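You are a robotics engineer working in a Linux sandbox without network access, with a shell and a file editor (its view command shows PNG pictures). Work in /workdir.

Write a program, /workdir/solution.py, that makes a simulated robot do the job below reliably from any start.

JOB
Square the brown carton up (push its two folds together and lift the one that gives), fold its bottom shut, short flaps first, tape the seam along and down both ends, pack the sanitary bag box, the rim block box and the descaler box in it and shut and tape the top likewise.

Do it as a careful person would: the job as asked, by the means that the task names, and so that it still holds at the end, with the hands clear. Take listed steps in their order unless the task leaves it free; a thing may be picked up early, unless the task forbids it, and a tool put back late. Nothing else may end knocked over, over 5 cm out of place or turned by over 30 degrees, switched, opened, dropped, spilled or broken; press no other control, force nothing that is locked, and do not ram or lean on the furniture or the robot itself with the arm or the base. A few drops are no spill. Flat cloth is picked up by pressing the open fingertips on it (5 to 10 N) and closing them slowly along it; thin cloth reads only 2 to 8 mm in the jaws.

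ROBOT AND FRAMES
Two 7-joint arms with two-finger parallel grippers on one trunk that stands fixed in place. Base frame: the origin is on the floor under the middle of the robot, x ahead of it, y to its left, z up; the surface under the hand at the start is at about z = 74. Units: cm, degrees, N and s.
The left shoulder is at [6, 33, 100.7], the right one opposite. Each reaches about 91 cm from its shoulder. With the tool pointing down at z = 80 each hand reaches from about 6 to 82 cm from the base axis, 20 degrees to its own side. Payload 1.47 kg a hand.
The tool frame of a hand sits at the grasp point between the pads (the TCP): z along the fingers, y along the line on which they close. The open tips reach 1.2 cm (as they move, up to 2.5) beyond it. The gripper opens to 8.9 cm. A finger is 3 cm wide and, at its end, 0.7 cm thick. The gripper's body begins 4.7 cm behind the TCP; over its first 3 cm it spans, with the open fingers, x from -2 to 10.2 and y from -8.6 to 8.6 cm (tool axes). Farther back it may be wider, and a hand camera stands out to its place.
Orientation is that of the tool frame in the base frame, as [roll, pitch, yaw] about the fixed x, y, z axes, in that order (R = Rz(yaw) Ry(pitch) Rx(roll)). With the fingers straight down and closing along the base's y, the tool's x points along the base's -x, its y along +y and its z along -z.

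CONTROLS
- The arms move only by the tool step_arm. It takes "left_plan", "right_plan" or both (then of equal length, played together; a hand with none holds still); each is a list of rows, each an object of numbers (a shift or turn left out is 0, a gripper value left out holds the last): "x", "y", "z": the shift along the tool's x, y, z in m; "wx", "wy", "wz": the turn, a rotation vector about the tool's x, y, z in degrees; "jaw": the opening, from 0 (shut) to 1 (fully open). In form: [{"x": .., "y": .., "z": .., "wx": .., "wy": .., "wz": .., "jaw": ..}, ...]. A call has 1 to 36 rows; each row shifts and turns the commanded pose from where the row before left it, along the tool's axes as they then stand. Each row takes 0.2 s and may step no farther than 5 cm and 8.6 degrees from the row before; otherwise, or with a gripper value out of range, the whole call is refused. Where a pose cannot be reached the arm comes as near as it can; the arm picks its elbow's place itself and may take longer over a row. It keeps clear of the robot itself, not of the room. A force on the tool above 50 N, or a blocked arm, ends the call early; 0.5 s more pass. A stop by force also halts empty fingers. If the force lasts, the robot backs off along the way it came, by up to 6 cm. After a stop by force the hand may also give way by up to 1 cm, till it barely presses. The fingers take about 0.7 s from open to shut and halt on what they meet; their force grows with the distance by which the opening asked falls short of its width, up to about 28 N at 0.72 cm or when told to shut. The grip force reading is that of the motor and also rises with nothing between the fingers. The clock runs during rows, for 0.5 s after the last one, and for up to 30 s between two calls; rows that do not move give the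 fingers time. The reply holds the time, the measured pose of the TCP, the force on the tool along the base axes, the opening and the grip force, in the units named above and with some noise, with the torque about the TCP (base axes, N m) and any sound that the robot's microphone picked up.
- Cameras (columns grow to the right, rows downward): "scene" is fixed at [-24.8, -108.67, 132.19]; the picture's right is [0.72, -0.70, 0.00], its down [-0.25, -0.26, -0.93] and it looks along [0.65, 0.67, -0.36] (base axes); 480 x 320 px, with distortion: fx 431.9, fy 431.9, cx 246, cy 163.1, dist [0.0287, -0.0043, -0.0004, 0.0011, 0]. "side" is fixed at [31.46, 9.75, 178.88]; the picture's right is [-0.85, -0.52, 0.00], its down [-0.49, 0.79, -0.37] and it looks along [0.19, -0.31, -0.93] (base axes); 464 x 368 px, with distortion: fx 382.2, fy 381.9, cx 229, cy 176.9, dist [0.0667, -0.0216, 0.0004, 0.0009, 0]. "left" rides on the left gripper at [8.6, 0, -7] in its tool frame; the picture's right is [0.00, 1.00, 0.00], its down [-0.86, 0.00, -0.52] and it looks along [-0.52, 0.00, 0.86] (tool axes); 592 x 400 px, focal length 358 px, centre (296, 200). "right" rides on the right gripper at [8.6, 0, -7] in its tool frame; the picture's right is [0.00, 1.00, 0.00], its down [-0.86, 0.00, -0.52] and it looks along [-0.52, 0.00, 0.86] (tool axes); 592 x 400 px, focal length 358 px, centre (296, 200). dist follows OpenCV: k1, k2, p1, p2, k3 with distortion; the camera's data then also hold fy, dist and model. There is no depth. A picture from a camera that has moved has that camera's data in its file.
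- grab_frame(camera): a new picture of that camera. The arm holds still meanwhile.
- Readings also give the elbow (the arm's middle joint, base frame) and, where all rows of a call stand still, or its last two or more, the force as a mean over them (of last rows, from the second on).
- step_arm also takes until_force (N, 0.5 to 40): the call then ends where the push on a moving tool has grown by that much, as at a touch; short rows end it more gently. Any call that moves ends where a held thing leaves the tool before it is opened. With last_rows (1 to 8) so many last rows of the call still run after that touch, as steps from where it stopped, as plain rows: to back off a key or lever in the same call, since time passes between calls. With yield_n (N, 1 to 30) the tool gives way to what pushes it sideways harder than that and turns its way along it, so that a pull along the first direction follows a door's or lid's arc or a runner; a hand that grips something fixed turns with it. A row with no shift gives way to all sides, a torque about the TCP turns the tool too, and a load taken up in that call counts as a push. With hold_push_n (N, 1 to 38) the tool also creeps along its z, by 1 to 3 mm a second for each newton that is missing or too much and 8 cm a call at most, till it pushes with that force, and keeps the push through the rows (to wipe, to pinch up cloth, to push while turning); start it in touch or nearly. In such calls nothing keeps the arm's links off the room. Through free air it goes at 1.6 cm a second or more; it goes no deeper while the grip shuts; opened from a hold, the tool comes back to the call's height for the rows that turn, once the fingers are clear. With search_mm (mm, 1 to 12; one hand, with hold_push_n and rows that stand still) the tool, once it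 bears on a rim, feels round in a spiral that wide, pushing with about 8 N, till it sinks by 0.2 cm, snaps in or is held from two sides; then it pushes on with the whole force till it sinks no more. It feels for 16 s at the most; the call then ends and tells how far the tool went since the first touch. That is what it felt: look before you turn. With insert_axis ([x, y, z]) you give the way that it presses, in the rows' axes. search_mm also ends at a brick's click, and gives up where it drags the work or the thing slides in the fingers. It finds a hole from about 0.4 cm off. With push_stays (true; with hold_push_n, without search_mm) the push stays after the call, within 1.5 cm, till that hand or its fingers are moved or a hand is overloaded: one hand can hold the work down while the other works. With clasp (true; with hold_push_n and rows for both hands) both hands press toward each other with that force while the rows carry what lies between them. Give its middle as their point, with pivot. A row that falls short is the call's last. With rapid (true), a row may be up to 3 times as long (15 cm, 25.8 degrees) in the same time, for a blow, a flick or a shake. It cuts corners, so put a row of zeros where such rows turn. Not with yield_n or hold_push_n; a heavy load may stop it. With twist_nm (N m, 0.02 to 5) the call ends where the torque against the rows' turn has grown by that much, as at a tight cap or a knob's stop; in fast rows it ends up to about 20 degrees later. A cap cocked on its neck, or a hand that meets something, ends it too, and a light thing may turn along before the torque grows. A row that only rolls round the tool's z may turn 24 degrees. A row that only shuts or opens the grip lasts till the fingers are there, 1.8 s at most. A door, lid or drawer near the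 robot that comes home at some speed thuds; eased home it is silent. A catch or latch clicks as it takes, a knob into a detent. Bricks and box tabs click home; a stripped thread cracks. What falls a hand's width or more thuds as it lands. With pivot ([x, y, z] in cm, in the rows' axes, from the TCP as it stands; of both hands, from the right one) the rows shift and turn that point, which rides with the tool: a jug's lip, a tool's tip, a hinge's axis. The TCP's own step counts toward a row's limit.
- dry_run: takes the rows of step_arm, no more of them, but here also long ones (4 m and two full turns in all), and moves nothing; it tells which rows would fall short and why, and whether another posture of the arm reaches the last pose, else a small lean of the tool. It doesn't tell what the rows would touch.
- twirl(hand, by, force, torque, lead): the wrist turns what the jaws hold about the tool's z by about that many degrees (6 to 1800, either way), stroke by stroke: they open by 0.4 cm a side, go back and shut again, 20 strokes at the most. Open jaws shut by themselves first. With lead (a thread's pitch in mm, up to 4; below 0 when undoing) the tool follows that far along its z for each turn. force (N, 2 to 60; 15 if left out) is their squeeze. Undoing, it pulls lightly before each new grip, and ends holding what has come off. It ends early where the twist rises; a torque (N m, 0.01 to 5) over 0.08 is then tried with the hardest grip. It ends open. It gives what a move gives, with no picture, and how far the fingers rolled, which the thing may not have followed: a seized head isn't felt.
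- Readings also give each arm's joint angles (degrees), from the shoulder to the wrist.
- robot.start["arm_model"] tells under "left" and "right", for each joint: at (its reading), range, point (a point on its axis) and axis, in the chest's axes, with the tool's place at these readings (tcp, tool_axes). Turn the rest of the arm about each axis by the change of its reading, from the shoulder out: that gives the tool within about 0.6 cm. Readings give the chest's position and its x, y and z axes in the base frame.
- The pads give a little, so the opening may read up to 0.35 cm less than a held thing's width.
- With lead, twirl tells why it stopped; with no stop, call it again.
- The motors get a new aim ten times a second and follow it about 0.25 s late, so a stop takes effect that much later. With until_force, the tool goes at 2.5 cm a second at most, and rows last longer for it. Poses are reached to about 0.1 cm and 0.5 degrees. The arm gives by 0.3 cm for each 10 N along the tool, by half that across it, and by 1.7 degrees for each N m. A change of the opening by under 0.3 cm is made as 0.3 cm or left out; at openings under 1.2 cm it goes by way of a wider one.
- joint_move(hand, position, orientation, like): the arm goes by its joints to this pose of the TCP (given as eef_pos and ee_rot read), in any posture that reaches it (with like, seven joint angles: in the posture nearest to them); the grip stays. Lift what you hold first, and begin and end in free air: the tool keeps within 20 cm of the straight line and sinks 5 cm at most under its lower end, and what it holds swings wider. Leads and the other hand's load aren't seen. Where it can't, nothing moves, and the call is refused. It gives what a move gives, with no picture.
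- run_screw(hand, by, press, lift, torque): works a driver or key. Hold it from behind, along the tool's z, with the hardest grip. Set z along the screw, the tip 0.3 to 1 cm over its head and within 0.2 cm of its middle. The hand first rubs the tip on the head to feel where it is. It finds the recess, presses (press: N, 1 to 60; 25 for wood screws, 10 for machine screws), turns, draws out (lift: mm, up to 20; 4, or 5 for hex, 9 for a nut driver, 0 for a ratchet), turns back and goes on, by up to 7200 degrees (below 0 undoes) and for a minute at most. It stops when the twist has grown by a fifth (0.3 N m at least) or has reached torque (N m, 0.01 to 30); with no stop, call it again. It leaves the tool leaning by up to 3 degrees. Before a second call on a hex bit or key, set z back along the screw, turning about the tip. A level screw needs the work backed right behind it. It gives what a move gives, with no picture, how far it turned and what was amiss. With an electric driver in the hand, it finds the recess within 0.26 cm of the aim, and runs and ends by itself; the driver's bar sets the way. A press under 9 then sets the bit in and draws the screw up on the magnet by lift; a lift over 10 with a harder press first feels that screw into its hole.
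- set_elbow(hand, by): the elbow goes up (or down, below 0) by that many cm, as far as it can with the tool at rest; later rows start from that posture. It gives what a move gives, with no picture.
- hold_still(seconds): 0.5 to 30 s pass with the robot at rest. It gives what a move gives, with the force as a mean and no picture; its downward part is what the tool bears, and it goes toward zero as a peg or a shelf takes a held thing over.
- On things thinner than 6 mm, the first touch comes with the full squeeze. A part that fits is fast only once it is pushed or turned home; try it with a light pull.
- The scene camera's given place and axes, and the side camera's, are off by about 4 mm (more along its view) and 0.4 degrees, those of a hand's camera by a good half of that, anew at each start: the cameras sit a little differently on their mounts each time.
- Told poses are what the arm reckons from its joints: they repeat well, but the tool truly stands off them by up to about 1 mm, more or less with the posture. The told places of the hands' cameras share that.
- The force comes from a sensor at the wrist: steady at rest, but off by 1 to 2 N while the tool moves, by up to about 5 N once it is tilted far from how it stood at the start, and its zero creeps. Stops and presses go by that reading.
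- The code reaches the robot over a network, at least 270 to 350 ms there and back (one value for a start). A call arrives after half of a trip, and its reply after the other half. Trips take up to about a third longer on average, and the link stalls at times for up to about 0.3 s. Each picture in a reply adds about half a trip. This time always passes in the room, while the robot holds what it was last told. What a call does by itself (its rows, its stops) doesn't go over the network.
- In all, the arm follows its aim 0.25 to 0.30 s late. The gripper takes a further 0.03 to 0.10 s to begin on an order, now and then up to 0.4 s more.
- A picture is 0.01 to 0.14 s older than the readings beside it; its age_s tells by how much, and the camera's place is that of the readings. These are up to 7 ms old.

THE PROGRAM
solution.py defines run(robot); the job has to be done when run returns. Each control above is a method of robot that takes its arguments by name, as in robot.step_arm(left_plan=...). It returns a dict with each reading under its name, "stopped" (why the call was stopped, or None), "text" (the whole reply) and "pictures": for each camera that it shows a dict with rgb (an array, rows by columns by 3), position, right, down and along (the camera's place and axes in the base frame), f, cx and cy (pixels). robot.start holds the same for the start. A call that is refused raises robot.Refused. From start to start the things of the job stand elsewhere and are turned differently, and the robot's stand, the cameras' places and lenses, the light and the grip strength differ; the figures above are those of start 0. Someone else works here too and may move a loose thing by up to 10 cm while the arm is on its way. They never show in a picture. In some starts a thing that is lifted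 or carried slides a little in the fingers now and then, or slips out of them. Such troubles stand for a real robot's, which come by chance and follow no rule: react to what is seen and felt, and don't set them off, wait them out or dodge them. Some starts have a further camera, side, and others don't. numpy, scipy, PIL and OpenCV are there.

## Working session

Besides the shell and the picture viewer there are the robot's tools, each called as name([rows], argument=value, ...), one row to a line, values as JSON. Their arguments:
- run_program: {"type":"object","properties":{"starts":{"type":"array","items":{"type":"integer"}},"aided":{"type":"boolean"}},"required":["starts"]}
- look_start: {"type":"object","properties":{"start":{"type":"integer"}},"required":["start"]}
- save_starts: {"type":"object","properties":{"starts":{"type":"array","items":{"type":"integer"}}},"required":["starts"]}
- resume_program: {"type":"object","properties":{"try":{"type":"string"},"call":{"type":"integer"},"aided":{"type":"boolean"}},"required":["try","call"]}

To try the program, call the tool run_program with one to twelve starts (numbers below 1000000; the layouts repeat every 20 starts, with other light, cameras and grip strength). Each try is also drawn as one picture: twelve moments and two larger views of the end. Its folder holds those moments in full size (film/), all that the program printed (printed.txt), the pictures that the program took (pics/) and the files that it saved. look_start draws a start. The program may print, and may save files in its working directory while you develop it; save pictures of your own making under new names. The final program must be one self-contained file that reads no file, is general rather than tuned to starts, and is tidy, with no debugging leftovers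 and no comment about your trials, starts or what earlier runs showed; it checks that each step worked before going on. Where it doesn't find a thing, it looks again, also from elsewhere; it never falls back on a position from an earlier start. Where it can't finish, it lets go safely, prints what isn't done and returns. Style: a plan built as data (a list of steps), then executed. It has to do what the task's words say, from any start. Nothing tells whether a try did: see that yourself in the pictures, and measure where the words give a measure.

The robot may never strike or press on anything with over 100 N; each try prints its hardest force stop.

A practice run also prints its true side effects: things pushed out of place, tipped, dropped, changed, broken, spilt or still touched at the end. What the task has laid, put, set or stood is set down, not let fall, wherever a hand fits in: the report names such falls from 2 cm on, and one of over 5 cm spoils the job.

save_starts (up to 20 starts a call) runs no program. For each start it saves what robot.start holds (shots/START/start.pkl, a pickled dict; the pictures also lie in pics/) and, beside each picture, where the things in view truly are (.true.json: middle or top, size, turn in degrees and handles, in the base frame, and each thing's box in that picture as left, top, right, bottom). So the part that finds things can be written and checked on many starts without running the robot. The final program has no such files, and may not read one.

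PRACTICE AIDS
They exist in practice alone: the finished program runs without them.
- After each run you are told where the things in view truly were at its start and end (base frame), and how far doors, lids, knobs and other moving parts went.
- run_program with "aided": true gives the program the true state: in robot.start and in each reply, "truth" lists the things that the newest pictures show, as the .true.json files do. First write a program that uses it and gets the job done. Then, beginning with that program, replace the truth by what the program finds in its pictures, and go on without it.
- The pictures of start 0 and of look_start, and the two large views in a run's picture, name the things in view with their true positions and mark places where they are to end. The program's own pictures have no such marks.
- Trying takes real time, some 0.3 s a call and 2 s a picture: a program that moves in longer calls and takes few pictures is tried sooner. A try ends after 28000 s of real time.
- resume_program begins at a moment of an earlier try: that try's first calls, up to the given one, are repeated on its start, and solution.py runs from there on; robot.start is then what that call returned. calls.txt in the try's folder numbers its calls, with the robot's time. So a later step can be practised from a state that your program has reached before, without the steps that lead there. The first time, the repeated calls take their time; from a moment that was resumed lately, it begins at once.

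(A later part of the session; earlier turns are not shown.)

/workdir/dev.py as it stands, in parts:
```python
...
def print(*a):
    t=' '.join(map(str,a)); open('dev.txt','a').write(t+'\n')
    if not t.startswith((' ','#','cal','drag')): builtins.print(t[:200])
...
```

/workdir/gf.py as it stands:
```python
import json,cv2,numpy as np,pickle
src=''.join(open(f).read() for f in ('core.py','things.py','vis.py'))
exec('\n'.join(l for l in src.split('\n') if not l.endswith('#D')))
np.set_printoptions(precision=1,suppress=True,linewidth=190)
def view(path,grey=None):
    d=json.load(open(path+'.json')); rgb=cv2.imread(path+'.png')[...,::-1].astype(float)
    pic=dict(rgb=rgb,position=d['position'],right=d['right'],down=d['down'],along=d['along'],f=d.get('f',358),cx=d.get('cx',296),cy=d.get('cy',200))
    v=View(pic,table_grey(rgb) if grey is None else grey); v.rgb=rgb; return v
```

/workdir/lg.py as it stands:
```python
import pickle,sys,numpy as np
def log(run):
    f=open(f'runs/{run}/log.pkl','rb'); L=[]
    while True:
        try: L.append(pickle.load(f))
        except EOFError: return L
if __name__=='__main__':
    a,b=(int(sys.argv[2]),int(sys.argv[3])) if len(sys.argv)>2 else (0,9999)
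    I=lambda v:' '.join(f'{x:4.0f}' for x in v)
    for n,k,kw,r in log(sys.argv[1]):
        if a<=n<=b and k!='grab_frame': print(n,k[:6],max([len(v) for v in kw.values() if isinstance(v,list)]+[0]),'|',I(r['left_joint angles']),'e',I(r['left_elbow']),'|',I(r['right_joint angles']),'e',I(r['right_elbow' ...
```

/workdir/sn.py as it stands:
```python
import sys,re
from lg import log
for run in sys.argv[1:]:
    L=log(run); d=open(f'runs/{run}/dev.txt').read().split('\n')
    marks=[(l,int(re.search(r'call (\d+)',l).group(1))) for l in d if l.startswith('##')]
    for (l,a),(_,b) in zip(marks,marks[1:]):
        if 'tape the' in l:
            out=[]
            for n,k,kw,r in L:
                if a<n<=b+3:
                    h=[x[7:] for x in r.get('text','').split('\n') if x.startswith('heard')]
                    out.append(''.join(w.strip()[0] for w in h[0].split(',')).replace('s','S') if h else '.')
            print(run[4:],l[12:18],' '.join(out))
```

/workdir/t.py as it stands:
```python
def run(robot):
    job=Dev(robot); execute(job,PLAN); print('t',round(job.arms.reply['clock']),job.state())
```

```bash
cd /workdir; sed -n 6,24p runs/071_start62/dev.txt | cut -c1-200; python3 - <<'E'
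from lg import log
L=log('071_start62')
for n,k,kw,r in L:
    if 39<n<=47:
        print(n,k,{a:(len(b) if isinstance(b,list) and a.endswith('plan') else b) for a,b in kw.items() if a!='like'},r.get('left_joint angles'),r.get('left_eef_pos'),r.get('stopped'),[l for l in r.get('text','').split('\n') if 'out of reach' in l])
E
sed -n '/hold the bottom flaps/,/put the tape gun/p' runs/071_start60/dev.txt | cut -c1-170 | head -40; grep "tape \[" runs/071_start60/dev.txt; python3 sn.py 071_start60; python3 ew.py 071_start60
```

```text
  rim bloc [29.9 15.6 76. ] 175 a0.92 err[0.1 0.1 0. ] -0.8
  descaler [42.7 22.6 76.3] 157 a0.83 err[ 0.  -0.1  0. ] -0.4
  red tape [ 45.4 -47.8  76.9] 1 a0.93 err[-0.1  0.2  0. ] 0.8
## make room at the folds call 16 t=28
drag [ 40.5 -14.7 269.9] [ 43.5 -14.7 273. ] [5.8] [2.]
  pressed 39 L[-2  3 10] R[-4  0 16] w5.0,5.1 C[ 40.5 -15.   74.7] e270 az-0.0 th2 b:0,0,0,0 t:0,0,0,0 
  saw2 flat a0.97 err[-0.1  0.2] 0.5  | C[ 43.5 -15.1  74.7] e273 az-0.0 th2 b:0,0,0,0 t:0,0,0,0
## push the folds together and lift the one that gives call 27 t=51
  touch 62 L[-2  8  3] R[ 0 -9 -1] w4.9,4.9 C[ 43.5 -14.9  74.7] e273 az-0.0 th2 b:0,0,0,0 t:0,0,0,0 
  crack 65 L[-2 24  0] R[  1 -25   0] w4.9,4.9 C[ 43.5 -14.9  75.1] e273 az-0.0 th6 b:0,0,0,0 t:0,0,0,0 
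  open 72 L[0 4 2] R[ 0 -2  0] w4.9,4.9 C[ 43.4 -12.6  85.8] e273 az-0.0 th105 b:0,0,0,0 t:0,0,0,0 
  saw3 lying a0.97 err[-0.2 -0. ] -0.1 th47 [3 0 6 4] | C[ 43.5 -13.6  80.3] e273 az-0.0 th44 b:0,0,0,0 t:0,0,0,0
## stand the carton up call 41 t=93
Could not stand the carton up: the left hand fell short by 3.0 cm and -0 degrees.
  trouble 101 L[ 0 -1  0] R[0 0 0] w6.2,8.9 C[ 43.5 -13.6  80.3] e273 az-0.0 th44 b:0,0,0,0 t:0,0,0,0 
   q [ -20 -101  102  150   -7  -32   30] [-35 -40   0 128  44  83 -27]
## let go call 45 t=101
## see the carton call 48 t=108
  saw4 lying a0.97 err[-0.2 -0.1] -0.3 th47 [5 2 6 4] | C[ 43.5 -13.6  80.3] e273 az-0.0 th44 b:0,0,0,0 t:0,0,0,0
40 grab_frame {'camera': 'left'} None None None []
41 grab_frame {'camera': 'right'} None None None []
42 joint_move {'hand': 'left', 'position': [25.439766400167713, -12.782922240810478, 101.87608259430549], 'orientation': [-99.07062623345601, -7.889567752035767, -127.37320014913084]} [-11.8, -79.5, 77.0, 156.6, -26.8, -27.7, 15.5] [25.54, -12.76, 101.83] None []
43 step_arm {'left_plan': 4} [-12.3, -98.8, 103.1, 155.5, -7.8, -29.3, 30.0] [25.4, -12.8, 87.92] None []
44 step_arm {'left_plan': 5} [-20.4, -100.9, 102.2, 149.9, -7.0, -32.1, 29.6] [28.07, -14.93, 87.4] None ["left hand out of reach, approached as far as the arm can: row 3 (row 3: the arm would meet the robot's body; short by 0.4 cm and 0.0 degrees)"]
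45 grab_frame {'camera': 'side'} None None None []
46 hold_still {'seconds': 0.5} [-20.4, -100.9, 102.2, 149.9, -7.0, -32.0, 29.6] [28.06, -14.93, 87.4] None []
47 step_arm {'left_plan': 1, 'right_plan': 1} [-20.4, -101.0, 102.2, 149.9, -7.0, -32.0, 29.6] [28.06, -14.93, 87.4] None []
## hold the bottom flaps shut call 99 t=250
  saw7 standing a0.99 err[-0.2  0.6] -0.2 th88 [90 89 97 91] | C[ 44.1 -20.4  87.6] e237 az-1.0 th88 b:86,90,90,90 t:0,0,3,0
  saw8 standing a0.99 err[0.  0.1] 0.6 th89 [91 92 91 90] | C[ 44.1 -20.4  87.6] e237 az-1.0 th88 b:86,90,90,90 t:0,0,3,0
## take the tape gun for the bottom call 105 t=258
  red tape [ 55.8 -52.5  76.9] -8 a0.97 err[0.1 0.1 0. ] 0.9
  inhand a1.00 [-5.2 -1.8 -0.1] 47.0 nominal [-5.2 -1.8  0.3] 44.0 err[-0.   0.1  0.4] [0.1 0.  0.2]
## tape the bottom seam call 115 t=280
   (-15.5, -4.35, 6) [0. 0.] at [-15.7  -0.3  -4.6] F [ 1.2  1.9 -2.2] Ty 0.44 L 13.7 box[ 0.1 -0. ] -1 gun2 
   q [  67   24    0  106 -108   36  128] [ -3  38  29  57  22 109  58]
   (-12, -4.35, 6) [0. 0.] at [-13.1  -0.2  -4.3] F [-5.   0.1  0.7] Ty 0.37 L 13.5 box[0.1 0.1] -0 gun2 
   (-12, -4.35, 6) [0.6 0. ] at [-12.8  -0.1  -4.4] F [-6.5  0.5  0.5] Ty 0.36 L 13.0 box[0.3 0.2] 0 gun2 
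   (-12, -0.4, 8) [0.6 0. ] at [-12.5  -0.3  -0.3] F [-5.8 -0.2 -0.2] Ty 0.48 L 13.1 box[0.4 0.3] 1 gun2 rip
   (-11.6, 0.9, 18) [0.6 0. ] at [-12.4  -0.2   1.3] F [-6.3 -0.2  4.2] Ty 0.43 L 13.0 box[0.3 0.2] 1 gun2 rip, rip
   (-11.6, 0.9, 18) [ 0.6 -0.3] at [-12.4  -0.1   1. ] F [-7.1 -0.2  2.6] Ty 0.42 L 13.0 box[0.3 0.2] 1 gun2 
   (-6.5, 0.9, 15) [ 0.6 -0.3] at [-8.1  0.1  1.2] F [-9.4  1.   7.3] Ty 0.09 L 12.7 box[0.9 0.4] 1 gun2 rip
   (-6.5, 0.9, 15) [ 0.6 -0.5] at [-8.1  0.1  1.2] F [-8.5  0.9 10. ] Ty 0.05 L 12.5 box[0.9 0.4] 1 gun2 
   (-1, 0.9, 15) [ 0.6 -0.5] at [-1.7 -0.4  1.2] F [-1.4 -0.  13.8] Ty 0.58 L 12.5 box[ 1.3 -0.1] -2 gun-5 
   (-1, 0.9, 15) [ 0.6 -0.3] at [-1.6 -0.3  1.4] F [-1.5  0.6 14.1] Ty 0.48 L 12.3 box[ 1.3 -0.1] -2 gun-6 
   (4, 0.85, 24) [ 0.6 -0.3] at [ 4.3 -0.3  0.7] F [-0.9 -0.6  5.9] Ty 0.67 L 14.8 box[ 1.4 -0.5] -3 gun-28 
   (4, 0.85, 24) [ 0.6 -0.5] at [ 4.2 -0.4  0.6] F [-0.2  0.6  9. ] Ty 0.71 L 14.6 box[ 1.4 -0.5] -3 gun-29 
   (8, 0.65, 36) [ 0.6 -0.5] at [ 8.2 -0.3  0.5] F [-0.9  0.   7.3] Ty 0.63 L 14.8 box[ 1.4 -0.5] -3 gun-30 
   (8, 0.65, 36) [ 0.6 -0.7] at [ 8.1 -0.3  0.4] F [-0.5  0.5  9.4] Ty 0.67 L 14.4 box[ 1.4 -0.5] -3 gun-31 
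   (11.8, 0.4, 45) [ 0.6 -0.7] at [12.2 -0.4 -0.1] F [-0.2 -1.9  3.5] Ty 0.69 L 15.2 box[ 1.3 -0.4] -2 gun-33 
   (11.8, 0.4, 45) [ 0.6 -1.3] at [12.1 -0.3 -0.4] F [ 3.6  2.8 12.4] Ty 0.57 L 12.9 box[ 1.3 -0.6] -2 gun-35 
   (12.2, -0.6, 60) [ 0.6 -1.3] at [13.  -0.4 -2.1] F [ 3.7 -0.8  1.1] Ty 0.64 L 15.1 box[ 1.4 -0.5] -3 gun-36 
   (12.2, -0.6, 60) [ 0.  -1.3] at [12.6 -0.5 -2.2] F [ 4.8 -0.9  0.2] Ty 0.71 L 14.7 box[ 1.3 -0.5] -2 gun-37 
   (12.2, -3.7, 60) [ 0.  -1.3] at [12.4 -0.5 -5.2] F [ 2.9 -1.6  1.4] Ty 0.69 L 15.1 box[ 1.2 -0.5] -2 gun-38 
   (12.2, -3.7, 50) [ 0.  -1.3] at [12.6 -0.5 -5.4] F [ 5.  -1.4 -0.9] Ty 0.63 L 15.0 box[ 1.2 -0.5] -2 gun-39 
   (12.4, -3.7, 42) [ 0.  -1.3] at [12.9 -0.4 -5.2] F [ 5.5 -0.4  0. ] Ty 0.59 L 14.7 box[ 1.1 -0.5] -1 gun-39 
   (12.7, -3.7, 36) [ 0.  -1.3] at [13.2 -0.4 -5.2] F [ 5.7 -0.9  0.3] Ty 0.6 L 14.7 box[ 1.1 -0.5] -1 gun-39 
   (13, -3.7, 31) [ 0.  -1.3] at [13.6 -0.3 -5.2] F [ 6.  -1.2  1.4] Ty 0.68 L 15.0 box[ 1.1 -0.5] -1 gun-39 
   (np.float64(16.517105216454432), 3.5, 31.0) [0. 0.] at [16.4 -0.   3.4] F [-0.2 -0.6 -0.1] Ty 0.21 L 15.3 box[ 1.1 -0.5] -1 gun-38 
## put the tape gun back after the bottom call 141 t=335
## hold the bottom flaps shut call 179 t=402
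  saw12 standing a0.98 err[-0.3  0.5] 0.6 th92 [93 92 96 88] | C[ 43.7 -21.3  87.6] e236 az-1.0 th92 b:89,90,90,90 t:0,0,3,0
  saw13 standing a0.98 err[-0.1  0. ] 1.1 th92 [92 92 89 91] | C[ 43.7 -21.3  87.6] e236 az-1.0 th92 b:89,90,90,90 t:0,0,3,0
## take the tape gun for the bottom call 185 t=409
  red tape [ 56.6 -52.8  76.9] -7 a0.97 err[0.1 0.2 0. ] 0.7
  inhand a1.00 [-5.4 -1.8  1.4] 54.0 nominal [-5.2 -1.8  0.3] 44.0 err[0.  0.2 0.2] [0.1 0.1 0.2]
## tape the bottom seam call 195 t=432
  red tape [ 55.7 -52.6  76.9] -8 a0.93 err[0.  0.1 0. ] 1.1
  red tape [ 55.8 -52.5  76.9] -8 a0.94 err[0.1 0.2 0. ] 0.8
  red tape [ 55.8 -52.5  76.9] -8 a0.97 err[0.1 0.1 0. ] 0.9
  red tape [ 56.6 -52.8  76.9] -7 a0.94 err[0.1 0.2 0. ] 0.6
  tape [0.23, 0.02, 0.01, 0.01, 0.02, 0.01, 0.22, 0.01]
  red tape [ 56.6 -52.8  76.9] -7 a0.95 err[0.1 0.2 0. ] 0.7
  red tape [ 56.6 -52.8  76.9] -7 a0.97 err[0.1 0.2 0. ] 0.7
  red tape [ 55.5 -52.4  76.9] -7 a0.95 err[0.1 0.2 0. ] 0.9
  tape [0.68, 0.69, 0.69, 0.68, 0.67, 0.66, 0.2, 0.59]
  red tape [ 55.4 -52.4  76.9] -7 a0.95 err[0.  0.2 0. ] 1.1
  red tape [ 55.5 -52.5  76.9] -7 a0.98 err[0.1 0.1 0. ] 0.9
  red tape [ 55.5 -52.6  76.9] -8 a0.95 err[0.  0.2 0. ] 0.2
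  tape [0.69, 0.67, 0.67, 0.67, 0.66, 0.64, 0.2, 0.38]
start60 bottom . . . r rr . r . . . S . . . . . . . . . . . . . . . . . .
start60 bottom . r . r r . r . rr . . r . rr . rr . r . r . S . . . . .
start60 top se . r . r r . r . rr . . r . rr . rr . r . r . S . . . . .
```

View /workdir/v/a.png

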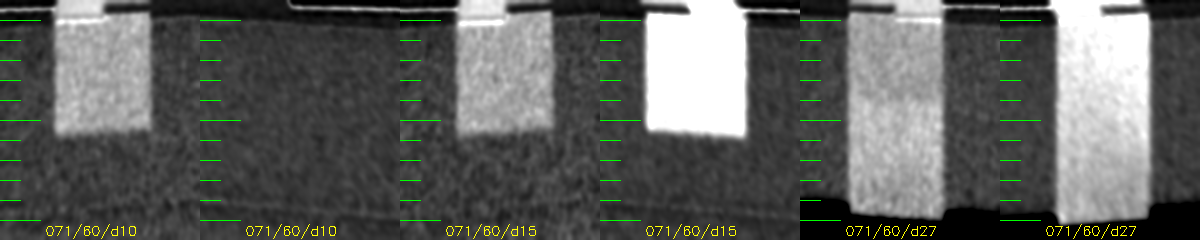

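```bash
cd /workdir; wc -l core.py things.py vis.py steps.py dev.py t.py solution.py; cat mk.sh; cat core.py
```

```text
   322 core.py
   120 things.py
   260 vis.py
   811 steps.py
    88 dev.py
     2 t.py
  1603 solution.py
  3206 total
cd /workdir; cat core.py things.py vis.py steps.py dev.py > solution.py
if [ -n "$1" ]; then python3 -c "
import sys;print('STATE=pickle.loads(%r)'%open(sys.argv[1],'rb').read())" runs/$1*/state$2.pkl >> solution.py; echo "RESUME=('$1',$2)" >> solution.py; fi
cat t.py >> solution.py; python3 -m py_compile solution.py; python3 -m pyflakes solution.py 2>/dev/null; date
"""Squares a flat carton up, shuts and tapes its bottom, packs three boxes in it, and shuts and tapes its top."""
import contextlib
import copy
import re
from collections import Counter, namedtuple

import cv2
import numpy as np
from scipy.optimize import least_squares
from scipy.spatial.transform import Rotation

HANDS = ('left', 'right')
UP = np.array([0.0, 0.0, 1.0])
TABLE = 74.0

# The carton, between the middles of its boards (cm).
LONG, SHORT, BOARD = 24.35, 17.35, 0.35
HALF_WALL, FLAP = 5.05, 8.55
REACH = HALF_WALL + FLAP
FLOOR = 2 * BOARD

# The carton's place, and the heading of its seam, at which both arms reach all of it.
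WORK_SPOT, SEAM_YAW = (44, -20.5), 240

# How far to the left the elbow may stand out, where a wall may be.
ELBOW_ROOM = 42

# Each box's colour and size, and where along the seam it is set down in the carton and then pushed to.
GOODS = {'sanitary bag box': ('pink', (13.0, 5.5, 2.8), -2.0, -7.5),
         'rim block box': ('blue', (10.0, 5.2, 4.0), 2.5, 7.5),
         'descaler box': ('green', (8.5, 4.6, 4.6), 0.0, 0.0)}


class Trouble(Exception):
    """A step did not come out as it should."""


class OutOfReach(Trouble):
    """A hand fell short of its goal."""


# ---------------------------------------------------------------- geometry

def vec(*values):
    return np.array(values, float)


def unit(v):
    return np.asarray(v, float) / np.linalg.norm(v)


def cos_sin(degrees):
    return np.cos(np.radians(degrees)), np.sin(np.radians(degrees))


def heading(degrees):
    return vec(*cos_sin(degrees), 0)


def bearing(v):
    return np.degrees(np.arctan2(v[1], v[0]))


def wrap(degrees, period=360):
    return (degrees + period / 2) % period - period / 2


def turn(axis, degrees):
    return cv2.Rodrigues(unit(axis) * np.radians(degrees))[0]


def axes(z, x):
    """Tool axes with the fingers along z and the camera toward x."""
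    z = unit(z)
    x = unit(x - z * (x @ z))
    return np.column_stack([x, np.cross(z, x), z])


def roll_pitch_yaw(frame):
    yaw = bearing(frame[:, 0])
    rest = turn(UP, -yaw) @ frame
    return [float(bearing((rest[1, 1], -rest[1, 2]))), float(bearing((rest[0, 0], -rest[2, 0]))), float(yaw)]


def at_height(point, height):
    return vec(point[0], point[1], TABLE + height)


def between(keys, count):
    """The keys, with so many even steps from each to the next."""
    keys = np.array(keys, float)
    return [a + (b - a) * k / count for a, b in zip(keys, keys[1:]) for k in range(1, count + 1)]


def tip_length(jaw):
    return np.interp(jaw, [0, 0.5, 0.8, 1], [2.4, 2.35, 1.85, 1.2])


def finger_pose(tip, frame, jaw):
    """The pose that puts the fingertips' edge, on the side away from the camera, at tip."""
    return tip - frame @ vec(-1.5, 0, tip_length(jaw)), frame, jaw


def side_hand(tip, out, lean, roll=0, jaw=0.55):
    """Fingers down and leaning toward out, camera outward, swung about out by roll."""
    c, s = cos_sin(lean)
    return finger_pose(tip, turn(out, roll) @ axes(-UP * c - out * s, out), jaw)


def low_hand(tip, out, lean, jaw=0):
    """Fingers leaning toward out, camera on top."""
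    c, s = cos_sin(lean)
    return finger_pose(tip, axes(-UP * c - out * s, -out), jaw)


def camera_pose(place, along, down):
    """The tool pose that puts the hand's camera at place."""
    along = unit(along)
    down = unit(down - along * (down @ along))
    mount = np.column_stack([vec(0, 1, 0), vec(-0.856, 0, -0.517), vec(-0.517, 0, 0.856)])
    frame = Rotation.from_matrix(np.column_stack([np.cross(down, along), down, along]) @ mount.T).as_matrix()
    return place - frame @ vec(8.6, 0, -7), frame, None


def aimed(place, target):
    """The tool pose that puts the hand's camera at place, facing target, with the hand on the robot's side of it."""
    return camera_pose(place, target - place, vec(-1, 0, 0))


def shifted(pose, by, jaw=None):
    return pose[0] + by, pose[1], jaw


def raised(pose, height):
    """The pose, lifted to that height over the table if it is lower."""
    return shifted(pose, max(0, TABLE + height - pose[0][2]) * UP)


def span(a, b, step, swing):
    """How many steps of so many cm and degrees lead from one pose to another."""
    angle = np.degrees(np.linalg.norm(cv2.Rodrigues(a[1].T @ b[1])[0]))
    return max(1, int(np.ceil(max(np.linalg.norm(b[0] - a[0]) / step, angle / swing) - 1e-6)))


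def cut(a, b, count):
    """So many even steps from one pose to another."""
    rotation = Rotation.from_matrix(a[1].T @ b[1]).as_rotvec()
    return [(a[0] + (b[0] - a[0]) * k, a[1] @ cv2.Rodrigues(rotation * k)[0], b[2]) for k in np.arange(1, count + 1) / count]


def both(poses):
    """Splits a list of (left pose, right pose) into the two hands' ways."""
    return dict(zip(HANDS, map(list, zip(*poses))))


# ---------------------------------------------------------------- the arms

class Chain:
    """One arm's joints, to foresee how a way turns them."""

    def __init__(self, model, chest, chest_axes):
        self.rest = vec(*model['at'])
        self.low, self.high = np.array(model['range'], float).T
        self.points = np.array(model['point']) @ chest_axes + chest
        self.axes = np.array([unit(a) for a in model['axis']]) @ chest_axes
        self.tcp = vec(*model['tcp']) @ chest_axes + chest
        self.frame = (np.array(model['tool_axes']) @ chest_axes).T

    def forward(self, q):
        R, t, points, directions = np.eye(3), np.zeros(3), [], []
        for point, axis, angle in zip(self.points, self.axes, q - self.rest):
            points.append(R @ point + t)
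            directions.append(R @ axis)
            step = turn(axis, angle)
            t, R = t + R @ (point - step @ point), R @ step
        return R @ self.tcp + t, R @ self.frame, np.array(points), np.array(directions)

    def follow(self, pose, q, free=np.ones(7)):
        """The joint angles near q that reach the pose, and what they miss it by."""
        for _ in range(40):
            p, R, points, directions = self.forward(q)
            error = np.r_[pose[0] - p, 20 * cv2.Rodrigues(pose[1] @ R.T)[0].ravel()]
            if np.linalg.norm(error) < 0.05:
                break
            J = np.vstack([np.cross(directions, p - points).T, 20 * directions.T]) * free
            change = np.degrees(J.T @ np.linalg.solve(J @ J.T + 0.5 * np.eye(6), error))
            q = np.clip(q + change * min(1, 15 / np.abs(change).max()), self.low, self.high)
        return q, np.linalg.norm(error)

    def posture(self, pose, way=()):
        """Joint angles with the elbow up and in that reach the pose and stay clear of their limits along the way from there."""
        def cost(q):
            total, least, jerk, side = 0.2 * abs(q[1]) + 0.2 * abs(q[2]) + 15 * (q[5] < 0), np.inf, 0, ELBOW_ROOM
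            for ahead in poses:
                before, (q, miss) = q, self.follow(ahead, q)
                if miss > 3:
                    return 1000 + total
                least, jerk = np.minimum(least, np.minimum(q - self.low, self.high - q)), max(jerk, *np.abs(q - before)[3:])
                points, directions = self.forward(q)[2:]
                total, side = total + 10 * miss, max(side, points[3, 1] + 10 * directions[3, 1])
            return total + np.maximum(0, 40 - least).sum() + 2 * max(0, jerk - 10) + 12 * (side - ELBOW_ROOM)

        poses = [pose] + [p for leg in zip([pose, *way], way) for p in cut(*leg, span(*leg, 4, 8))]
        wrists = [(0, 70), (-90, 70), (90, 70)] + [(0, -50)] * bool(way)
        seeds = [vec(20, 10, swivel, 110, *wrist, roll)
                 for swivel in ((0, -35, 35) if way else (0,)) for wrist in wrists for roll in (0, -110, 110)]
        found = sorted((self.follow(pose, seed, vec(1, 1, 0, 1, 1, 1, 1)) for seed in seeds), key=lambda t: t[1])
        return min({tuple(q // 5): q for q, miss in found if miss < found[0][1] + 0.1}.values(), key=cost)


class Arms:
    """Moves the hands through poses (position, axes, jaw) given in the base frame."""

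    def __init__(self, robot, model):
        self.robot = robot
        self.reply = robot.hold_still(seconds=0.5)
        chest, chest_axes = vec(*self.reply['chest position']), np.array(self.reply['chest axes'])
        self.chains = {h: Chain(model[h], chest, chest_axes) for h in HANDS}
        self.aim = {h: self.pose(h) for h in HANDS}
        self.sounds = ''
        self.laden = set()

    def pose(self, hand):
        frame = Rotation.from_euler('xyz', self.reply[hand + '_ee_rot'], degrees=True).as_matrix()
        return vec(*self.reply[hand + '_eef_pos']), frame, None

    def joints(self, hand):
        return vec(*self.reply[hand + '_joint angles'])

    def force(self, hand):
        return vec(*self.reply[hand + '_contact_force'])

    def opening(self, hand):
        return self.reply[hand + '_gripper_width']

    def wait(self, seconds=0.5):
        self.reply = self.robot.hold_still(seconds=seconds)

    def grip(self, **jaws):
        self.reply = self.robot.step_arm(**{h + '_plan': [{'jaw': float(j)}] for h, j in jaws.items()})

    def track(self, ways, step, swing):
        """The hands' ways, cut into equally many poses that lie one row apart."""
        tracks = {h: [self.aim[h]] for h in ways}
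        for i in range(max(map(len, ways.values()))):
            legs = {h: (tracks[h][-1], way[min(i, len(way) - 1)]) for h, way in ways.items()}
            count = max(span(*leg, step, swing) for leg in legs.values())
            for h, leg in legs.items():
                tracks[h] += cut(*leg, count)
        return tracks

    @staticmethod
    def row(a, b):
        values = [*a[1].T @ (b[0] - a[0]) / 100, *Rotation.from_matrix(a[1].T @ b[1]).as_rotvec(degrees=True)]
        row = dict(zip(('x', 'y', 'z', 'wx', 'wy', 'wz'), map(float, values)))
        return row if b[2] is None else {**row, 'jaw': float(b[2])}

    def go(self, step=4.0, swing=8.0, touch=None, clasp=None, **ways):
        """Takes each named hand through its pose or poses. With touch, tells whether it met something;
        with clasp, the hands press toward each other with that force."""
        ways = {h: [way] if isinstance(way, tuple) else list(way) for h, way in ways.items()}
        tracks = self.track(ways, step, swing)
        extra = {'until_force': touch} if touch else {'clasp': True, 'hold_push_n': clasp} if clasp else {}
        self.sounds = ''
        while len(next(iter(tracks.values()))) > 1:
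            plans = {h + '_plan': [self.row(a, b) for a, b in zip(t, t[1:37])] for h, t in tracks.items()}
            self.reply = self.robot.step_arm(**plans, **extra)
            self.sounds += ' '.join(line for line in self.reply['text'].split('\n') if line.startswith('heard'))
            stop = self.reply['stopped']
            if not stop:
                tracks = {h: t[36:] or t[-1:] for h, t in tracks.items()}
                continue
            idle = {h: [self.aim[h]] for h in HANDS if h not in ways}
            self.aim = {h: self.pose(h) for h in HANDS}
            if touch and 'as was asked' in stop:
                return True
            if 'left the tool' not in stop or any(h + ' hand' in stop for h in self.laden):
                raise Trouble('a move was stopped: ' + stop)
            done = int(re.search(r'row (\d+)', stop).group(1)) if 'row ' in stop else 36
            ways = {**idle, **{h: t[done:] or t[-1:] for h, t in tracks.items()}}
            tracks = self.track(ways, step, swing)
        self.settle({h: way[-1] for h, way in ways.items()})
        return False

    def settle(self, goals):
        """Checks that the hands came to their goals, but for what they give under load."""
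        short = []
        for h, goal in goals.items():
            here, load = self.pose(h), np.linalg.norm(self.force(h))
            miss = np.linalg.norm(here[0] - goal[0]) - 0.1 * load
            twist = np.degrees(Rotation.from_matrix(here[1].T @ goal[1]).magnitude()) - 0.5 * load
            self.aim[h] = here if miss > 0.4 or twist > 2 else goal
            if miss > 1.5 or twist > 6:
                short.append(f'the {h} hand fell short by {miss:.1f} cm and {twist:.0f} degrees')
        if short:
            raise OutOfReach(' and '.join(short))

    def travel(self, **goals):
        """Moves straight through free air to the goals, turning the hands the way that keeps their joints in range."""
        ways = {}
        for h, goal in goals.items():
            chain, start, q = self.chains[h], self.aim[h][0], self.joints(h)
            change = chain.posture(goal) - q
            ways[h] = [(start + k * (goal[0] - start), chain.forward(q + k * change)[1], goal[2])
                       for k in np.arange(1, 6) / 6] + [goal]
        self.go(step=5.0, swing=8.3, **ways)

    def swing(self, hand, goal, way=()):
        """Moves by the joints, high over the things, into a posture that suits the way that is to follow."""
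        try:
            self.reply = self.robot.joint_move(hand=hand, position=goal[0].tolist(), orientation=roll_pitch_yaw(goal[1]),
                                               like=self.chains[hand].posture(goal, way).tolist())
        except self.robot.Refused as refusal:  #D
            print('   refused', hand, self.joints(hand), self.chains[hand].posture(goal, way), str(refusal)[:200])  #D
            self.travel(**{hand: goal})  #D
            return  #D
        except self.robot.Refused:
            self.travel(**{hand: goal})
            return
        self.aim[hand] = self.pose(hand)
        if self.reply['stopped']:
            raise OutOfReach('a move was stopped: ' + self.reply['stopped'])
```

```bash
cd /workdir; cat things.py vis.py
```

```text
# ---------------------------------------------------------------- the things

CORNERS = np.array([(x, y, z) for x in (0, 1) for y in (0, 1) for z in (0, 1)], float)
CIRCLE = np.array([heading(a) for a in range(0, 360, 12)])


def block(low, high):
    return vec(*low) + CORNERS * (vec(*high) - vec(*low))


def cylinder(top, radius, depth):
    return np.vstack([top + radius * CIRCLE, top + radius * CIRCLE - depth * UP])


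# The tape gun's axes run from its handle to its roller, to its left, and up as it lies.
ROLLER, HUB, GUN_HEIGHT = vec(14.15, -5.05, 0), vec(3.65, 0.8, 2.4), 2.9
HANDLE = block((-15.2, -2.8, -1.45), (-2.3, -0.7, 1.45))
GUN = {'red': [HANDLE, cylinder(HUB, 3.75, 0)], 'gun': [HANDLE, cylinder(HUB, 5.45, 4.8)]}
# Upside down, its plate hides all but these parts.
GUN_BACK = {'red': [block((-15.2, -2.8, -1.45), (-4.5, -0.7, 1.45)), cylinder(HUB - 4.8 * UP, 3.75, 0)[2:14]]}
GUN_END = vec(-12.3, -1.75, 0)
GUN_GRASP = vec(-5.2, -1.75, 0.3), axes(turn((0, 1, 0), -44) @ -UP, vec(1, 0, 0))
FLAT_SIZE = vec(41.2, 27.2, 1.2)


class Solid:
    """A rigid thing: its shape (convex bodies by colour, in its own axes) at some place."""

    stance = 'flat'

    def __init__(self, shape, middle, frame, size=None):
        self.shape, self.middle, self.frame, self.size = shape, middle, frame, size
        self.e, self.yaw = frame[:, 0], bearing(frame[:, 0])

    @classmethod
    def box(cls, colour, size, foot, yaw):
        size = vec(*size)
        return cls({colour: [block(-size / 2, size / 2)]}, foot + size[2] / 2 * UP, turn(UP, yaw), size)

    def point(self, local):
        return self.middle + local @ self.frame.T

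    def bodies(self):
        return {colour: [self.point(body) for body in bodies] for colour, bodies in self.shape.items()}

    def placed(self, middle, frame):
        return Solid(self.shape, middle, frame, self.size)

    def hand_at(self, grasp, jaw=None):
        """The hand's pose for a grasp that is given in the thing's own axes."""
        return self.point(grasp[0]), self.frame @ grasp[1], jaw

    def grasp_of(self, pose):
        return (pose[0] - self.middle) @ self.frame, self.frame.T @ pose[1]

    def refit(self, views, loose=1.0):
        """The thing as the views show it, slid and turned on its foot."""
        return fit(views, lambda x, y, a: self.placed(self.middle + vec(x, y, 0), turn(UP, a) @ self.frame),
                   (0, 0, 0), loose * vec(1.5, 1.5, 8))


def lying_gun(point, yaw, upside_down=False):
    if upside_down:
        return Solid(GUN_BACK, at_height(point, GUN_HEIGHT - 0.2), turn(UP, yaw) @ turn((0, 1, 0), -4) @ turn((1, 0, 0), 180))
    return Solid(GUN, at_height(point, GUN_HEIGHT), turn(UP, yaw))


def flat_carton(x, y, yaw):
    """The carton while it lies flat; e runs from its left fold to its right one."""
    return Solid.box('brown', FLAT_SIZE, vec(x, y, TABLE), yaw)


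class Carton:
    """The opened carton, 'lying' on its front wall, 'standing' on its open top flaps or 'upright' on its shut
    bottom. e runs along the front wall, angle is that between it and the left wall, and flaps tells how far
    the near, right, far and left flap of the upper end are folded in."""

    def __init__(self, stance, x, y, yaw, angle=90.0, flaps=(0, 0, 0, 0)):
        self.stance, self.yaw, self.angle, self.flaps = stance, yaw, angle, np.clip(vec(*flaps), -60, 125)
        c, s = cos_sin(angle)
        height = {'lying': (BOARD + SHORT * s) / 2, 'standing': REACH, 'upright': HALF_WALL + BOARD / 2}[stance]
        self.middle, self.e, self.near = vec(x, y, TABLE + height), heading(yaw), heading(yaw - 90)
        self.n, self.up = (UP, self.near) if stance == 'lying' else (-self.near, UP)
        self.side = c * self.e + s * self.n

    def point(self, along, across, height=0.0):
        """along and across run from -1 to 1 between the walls; height is toward the upper end, in cm."""
        return self.middle + along * LONG / 2 * self.e + across * SHORT / 2 * self.side + height * self.up

    def rim(self, along, across, height):
        """A point over the upper end of the walls, in cm along e and toward the robot."""
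        return self.middle + along * self.e + across * self.near + (HALF_WALL + height) * UP

    def local(self, points):
        """Points in cm along e and toward the robot, from the carton's middle."""
        return (points - self.middle) @ np.array([self.e, self.near]).T

    def bodies(self):
        corners = np.array([self.point(1.014 * a, 1.02 * b) for a, b in ((-1, -1), (1, -1), (1, 1), (-1, 1), (-1, -1))])
        c, s = cos_sin(self.angle)
        slant = s * self.e - c * self.n
        foot = -(HALF_WALL + BOARD / 2 if self.stance == 'upright' else REACH) * self.up
        bodies = [corners + foot] if self.stance == 'upright' else []
        for i, out in enumerate((-self.n, slant, self.n, -slant)):
            c, s = cos_sin(self.flaps[i])
            hinge = corners[i:i + 2] + (HALF_WALL - BOARD * (i % 2)) * self.up
            edge = 0.985 * hinge + 0.015 * hinge[::-1] + FLAP * (c * self.up - s * out)
            bodies += [np.vstack([hinge, corners[i:i + 2] + foot]), np.vstack([hinge, edge])]
        return {'brown': bodies}

    def folded(self, *flaps):
        return Carton(self.stance, *self.middle[:2], self.yaw, self.angle, flaps)

    def refit(self, views, loose=1.0):
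        """The carton as the views show it."""
        spread = loose * vec(1.5, 1.5, 4, 8, *[3 if self.stance == 'lying' else 8] * 4)
        return fit(views, lambda x, y, yaw, angle, *flaps: Carton(self.stance, x, y, yaw, angle, flaps),
                   (*self.middle[:2], self.yaw, self.angle, *self.flaps), spread)


# ---------------------------------------------------------------- seeing

# Each colour's range of hue, and the tint from which on it counts where it is pale and where it is deep.
COLOURS = {'brown': (25, 73, 0.14, 0.18), 'red': (-8, 30, 0.2, 0.5), 'gun': (-8, 73, 0.42, 0.45),
           'pink': (-70, -8, 0.11, 0.4), 'green': (120, 200, 0.12, 0.4), 'blue': (200, 262, 0.2, 0.4)}

# The fingers, the gripper with its camera, and the wrist, in the tool's axes.
HAND_SHAPE = [block((-2, -5, -4), (2, 5, 2.6)), block((-6, -8, -12), (11.5, 8, -3)), block((-6, -6, -30), (6, 6, -12))]


def table_grey(rgb):
    """The colour that a camera gives to the grey table."""
    pixels = rgb.reshape(-1, 3) + 1.0
    high, low = pixels.max(1), pixels.min(1)
    grey = pixels[(low > 0.7 * high) & (low > 70) & (high < 250)]
    return np.median(grey / grey.mean(1, keepdims=True), 0)


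class View:
    """A hand camera's picture, with each pixel's hue and tint against the table's grey."""

    def __init__(self, picture, grey):
        self.place, self.focus = vec(*picture['position']), picture['f']
        self.frame = np.array([picture['right'], picture['down'], picture['along']], float)
        self.centre = vec(picture['cx'] - 0.5, picture['cy'] - 0.5)
        red, green, blue = cv2.split(cv2.GaussianBlur(picture['rgb'] / grey, (0, 0), 0.8) + 3)
        warm, yellow = np.log(red / green), np.log(green / blue)
        self.hue, self.tint = wrap(np.degrees(np.arctan2(yellow, warm)) - 100) + 100, np.hypot(warm, yellow)
        self.known = (np.maximum(np.maximum(red, green), blue) > 45).astype(np.uint8)
        self.maps = {}
        self.rgb = picture['rgb']  #D

    def remounted(self, error):
        """The view from a camera that sits off by error: cm along and degrees about its axes."""
        view = copy.copy(self)
        view.place = self.place + error[:3] @ self.frame
        view.frame = cv2.Rodrigues(np.radians(error[3:]))[0] @ self.frame
        return view

    def project(self, points):
        local = (points - self.place) @ self.frame.T
        return self.centre + self.focus * local[..., :2] / np.maximum(local[..., 2:], 1.0)

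    def ground(self, pixels, height):
        """Where the rays through the pixels meet the level of that height over the table."""
        rays = np.c_[(pixels - self.centre) / self.focus, np.ones(len(pixels))] @ self.frame
        return self.place + rays * (TABLE + height - self.place[2]) / rays[:, 2:]

    def holds(self, point, margin):
        column, row = self.project(point)
        return margin < column < self.known.shape[1] - margin and margin < row < self.known.shape[0] - margin

    def outline(self, bodies):
        """The pixels that convex bodies, each given by its corners, cover."""
        mask = np.zeros_like(self.known)
        for corners in bodies:
            cv2.fillConvexPoly(mask, cv2.convexHull((self.project(corners) * 16).astype(np.int32)), 1, shift=4)
        return mask

    def hide(self, bodies):
        ahead = [body for body in bodies if ((body - self.place) @ self.frame[2]).max() > 1]
        self.known[self.outline(ahead) > 0] = 0

    def evidence(self, colour):
        """From 1 where a pixel has the colour to -1 where it has not; 0 where it tells nothing."""
        if colour not in self.maps:
            first, last, pale, deep = COLOURS[colour]
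            tint = self.tint * ((self.hue > first) & (self.hue < last))
            edge = np.clip(0.5 * cv2.dilate(tint, np.ones((7, 7))), pale, deep)
            known = self.known * ~self.goods() if colour == 'brown' else self.known
            self.maps[colour] = (np.clip(2 * (tint / edge - 1), -1, 1) * known).astype(np.float32)
        return self.maps[colour]

    def goods(self):
        """The pixels of the goods, behind which the carton may be."""
        mask = (np.max([self.evidence(colour) for colour, *_ in GOODS.values()], 0) > 0).astype(np.uint8)
        return cv2.dilate(cv2.erode(mask, np.ones((5, 5))), np.ones((13, 13))) > 0

    def colour(self, points):
        """The mean colour at those points, as a vector whose direction is the hue and whose length is the tint."""
        columns, rows = np.clip(np.round(self.project(points)), 0, vec(*self.known.shape[::-1]) - 1).astype(int).T
        return np.mean(self.tint[rows, columns] * cos_sin(self.hue[rows, columns]), 1)

    def patches(self, colour, height):
        """The colour's patches, each as points at that height over the table."""
        mask = cv2.morphologyEx((self.evidence(colour) > 0).astype(np.uint8), cv2.MORPH_CLOSE, np.ones((5, 5)))
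        count, labels, stats, _ = cv2.connectedComponentsWithStats(cv2.erode(mask, np.ones((3, 3))))
        return [self.ground(np.argwhere(labels == i)[:, ::-1], height) for i in range(1, count) if stats[i, 4] >= 150]


def support(views, thing, colours=COLOURS):
    """How much the views speak for the thing being as it is given."""
    return sum(cv2.sumElems(cv2.copyTo(view.evidence(colour), view.outline(bodies)))[0]
               for colour, bodies in thing.bodies().items() if colour in colours for view in views)


def agreement(views, thing):
    """The share of the thing's outline that is filled with its first colour, less what spills out around it."""
    area = miss = 0
    colour, bodies = next(iter(thing.bodies().items()))
    for view in views:
        inside, evidence = view.outline(bodies), view.evidence(colour)
        around = cv2.dilate(inside, np.ones((21, 21))) > inside
        filled = cv2.morphologyEx(evidence, cv2.MORPH_CLOSE, np.ones((9, 9)))
        area += np.count_nonzero(inside & view.known)
        miss += np.count_nonzero(filled[inside > 0] < 0) + np.count_nonzero(evidence[around] > 0)
    return 1 - miss / area if area > 300 else 0.0


def fit(views, make, guess, spread):
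    """The thing make(*values) that the views support best, sought around a guess."""
    guess, spread = vec(*guess), vec(*spread)
    random, mean, scatter = np.random.default_rng(0), np.zeros(len(guess)), np.eye(len(guess))
    for _ in range(12 + 5 * len(guess)):
        tries = random.multivariate_normal(mean, scatter, 32)
        scores = [support(views, make(*guess + spread * t)) - 10 * t @ t for t in tries]
        best = tries[np.argsort(scores)[-8:]]
        scatter = 0.6 * scatter + 0.4 * (best - mean).T @ (best - mean) / len(best)
        mean = best.mean(0)
    thing = make(*guess + spread * mean)
    thing.agreement = agreement(views, thing)
    return thing


def best_of(things, least, enough=1.0):
    """The first thing that agrees well enough with the views, else the best one; None if that one is poor."""
    best = None
    for thing in things:
        if thing.agreement > (best.agreement if best else least):
            best = thing
        if thing.agreement > enough:
            break
    return best


def largest_patches(views, colour, height, count=4):
    """The middle and the long axis's heading of each of the colour's largest patches."""
    patches = sorted((patch for view in views for patch in view.patches(colour, height)), key=len, reverse=True)
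    return [(patch.mean(0), bearing(np.linalg.eigh(np.cov(patch[:, :2].T))[1][:, 1])) for patch in patches[:count]]


def spot_good(views, name, floor=0.0):
    """One of the goods, on whichever of its long faces it lies, or None."""
    def on_either_face(middle, yaw):
        wide, tall = (Solid.box(colour, size, at_height(middle, floor), yaw).refit(views, 1.5)
                      for size in ((length, width, height), (length, height, width)))
        return tall if tall.agreement > wide.agreement + 0.04 else wide

    colour, (length, width, height) = GOODS[name][:2]
    return best_of((on_either_face(*patch) for patch in largest_patches(views, colour, floor + height / 2)), 0.6, 0.75)


def spot_gun(views):
    """The tape gun as it lies on the table, either side up, or None."""
    guesses = []
    for middle, _ in largest_patches(views, 'red', 1.5 * GUN_HEIGHT):
        for yaw in range(0, 360, 12):
            for upside_down in (False, True):
                parts = lying_gun((0, 0), yaw, upside_down).bodies()['red']
                guesses += [lying_gun(middle - part.mean(0), yaw, upside_down) for part in parts]
    guesses.sort(key=lambda gun: -support(views, gun, ['red']))
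    return best_of((gun.refit(views) for gun in guesses[:4]), 0.7, 0.85)


def spot_carton(views, expected, stances):
    """The carton as it is expected, else wherever it is in one of the stances; or None."""
    found = [expected.refit(views)] if expected else []
    if found and found[0].agreement > 0.9:
        return found[0]
    if expected and expected.stance in ('standing', 'upright'):
        found += [expected.folded(near, short, far, short).refit(views, 1.5).refit(views)
                  for near, short, far in ((0, 0, 0), (0, 65, 0), (35, 70, 0), (55, 80, 55), (90, 90, 90))]
    flaps = getattr(expected, 'flaps', (0, 0, 0, 0))
    for (x, y, _), _ in largest_patches(views, 'brown', 4, 1):
        for stance in stances:
            for yaw in (240, 270, 300):
                guess = (flat_carton(x, y, yaw) if stance == 'flat' else
                         Carton(stance, x, y, yaw, 50) if stance == 'lying' else Carton(stance, x, y, yaw, 80, flaps))
                found.append(guess.refit(views, 2.5).refit(views))
    return best_of(found, 0.8)


class Eyes:
    """The two hand cameras."""

    def __init__(self, robot, arms):
        self.robot, self.arms = robot, arms
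        self.grey, self.error, self.views = {}, {h: np.zeros(6) for h in HANDS}, []

    def look(self, hand):
        picture = self.robot.grab_frame(camera=hand)['pictures'][hand]
        if hand not in self.grey:
            self.grey[hand] = table_grey(picture['rgb'])
        view = View(picture, self.grey[hand]).remounted(self.error[hand])
        other = HANDS[hand == 'left']
        place, frame, _ = self.arms.pose(other)
        parts = [place + part @ frame.T for part in HAND_SHAPE]
        elbow = vec(*self.arms.reply[other + '_elbow']) + block((-6, -6, -6), (6, 6, 6))
        view.hide(parts + [np.vstack([parts[-1][::2], elbow])])
        return view

    def look_from(self, **poses):
        """Pictures from those poses, or from as near to them as the hands get."""
        for h, pose in poses.items():
            with contextlib.suppress(OutOfReach):
                self.arms.swing(h, pose)
        self.arms.grip(**{h: 1 for h in poses})
        return [self.look(h) for h in poses]

    def seek(self, name, spot, point, hands=HANDS, aside=30):
        """What spot finds in views from high up on either side of a point, and from elsewhere if need be.
        The left hand stays well ahead, so that its elbow does not stand out to the side."""
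        for ahead, wider, height in ((0, 0, 53), (-7, -10, 60), (4, 5, 48)):
            places = {'left': vec(56 + ahead, 4.5 + wider, TABLE + height),
                      'right': vec(np.clip(point[0], 44, 54) + ahead, np.clip(point[1] - aside - wider, -62, -27), TABLE + height)}
            self.views = self.look_from(**{h: aimed(places[h], at_height(point, 9)) for h in hands})
            thing = spot(self.views)
            if thing:
                return thing
        raise Trouble(f'the {name} is not to be seen')

    def calibrate(self, hand, views, things):
        """Finds how the camera sits off from how the same things appear in views with the hand turned."""
        marks = [HUB if thing.shape is GUN else thing.size * UP / 2 for thing in things]
        sightings = []
        for view in views:
            for i, thing in enumerate(things):
                seen = thing.refit([view], 0.5)
                if seen.agreement > 0.75 and view.holds(seen.point(marks[i]), 35):
                    sightings.append((view, i, view.project(seen.point(marks[i]))))

        def misses(values):
            points = [t.point(m) + vec(*d, 0) for t, m, d in zip(things, marks, values[6:].reshape(-1, 2))]
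            pixels = [(view.remounted(values[:6]).project(points[i]) - pixel) / 0.7 for view, i, pixel in sightings]
            return np.concatenate([values[:6] / 0.25, values[6:] / 10, *pixels])

        error = least_squares(misses, np.zeros(6 + 2 * len(things)), loss='soft_l1').x[:6]
        print('cal', hand, len(sightings), error.round(2), np.abs(misses(least_squares(misses, np.zeros(6 + 2 * len(things)), loss='soft_l1').x)[6:]).max().round(1))  #D
        if np.abs(error).max() < 1:
            self.error[hand] = self.error[hand] + error
            return [view.remounted(error) for view in views]
        return views

    def in_hand(self, hand, thing, grasp):
        """How a thing, taken with that grasp, sits in the fingers now; None if it is not there."""
        view = self.look(hand)
        pose = place, tool, _ = self.arms.pose(hand)
        frame = tool @ grasp[1].T

        def make(x, y, z, pitch):
            swung = turn(tool[:, 1], pitch) @ frame
            return thing.placed(place + tool @ vec(x, y, z) - swung @ grasp[0], swung)

        held = fit([view], make, (0, 0, 0, 0), (0.7, 0.15, 0.7, 4))
        self.held = held  #D
        point, frame = held.grasp_of(pose)
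        between_pads = point - frame[:, 1] * ((point - grasp[0]) @ frame[:, 1])
        return (between_pads, frame) if held.agreement > 0.7 else None
```

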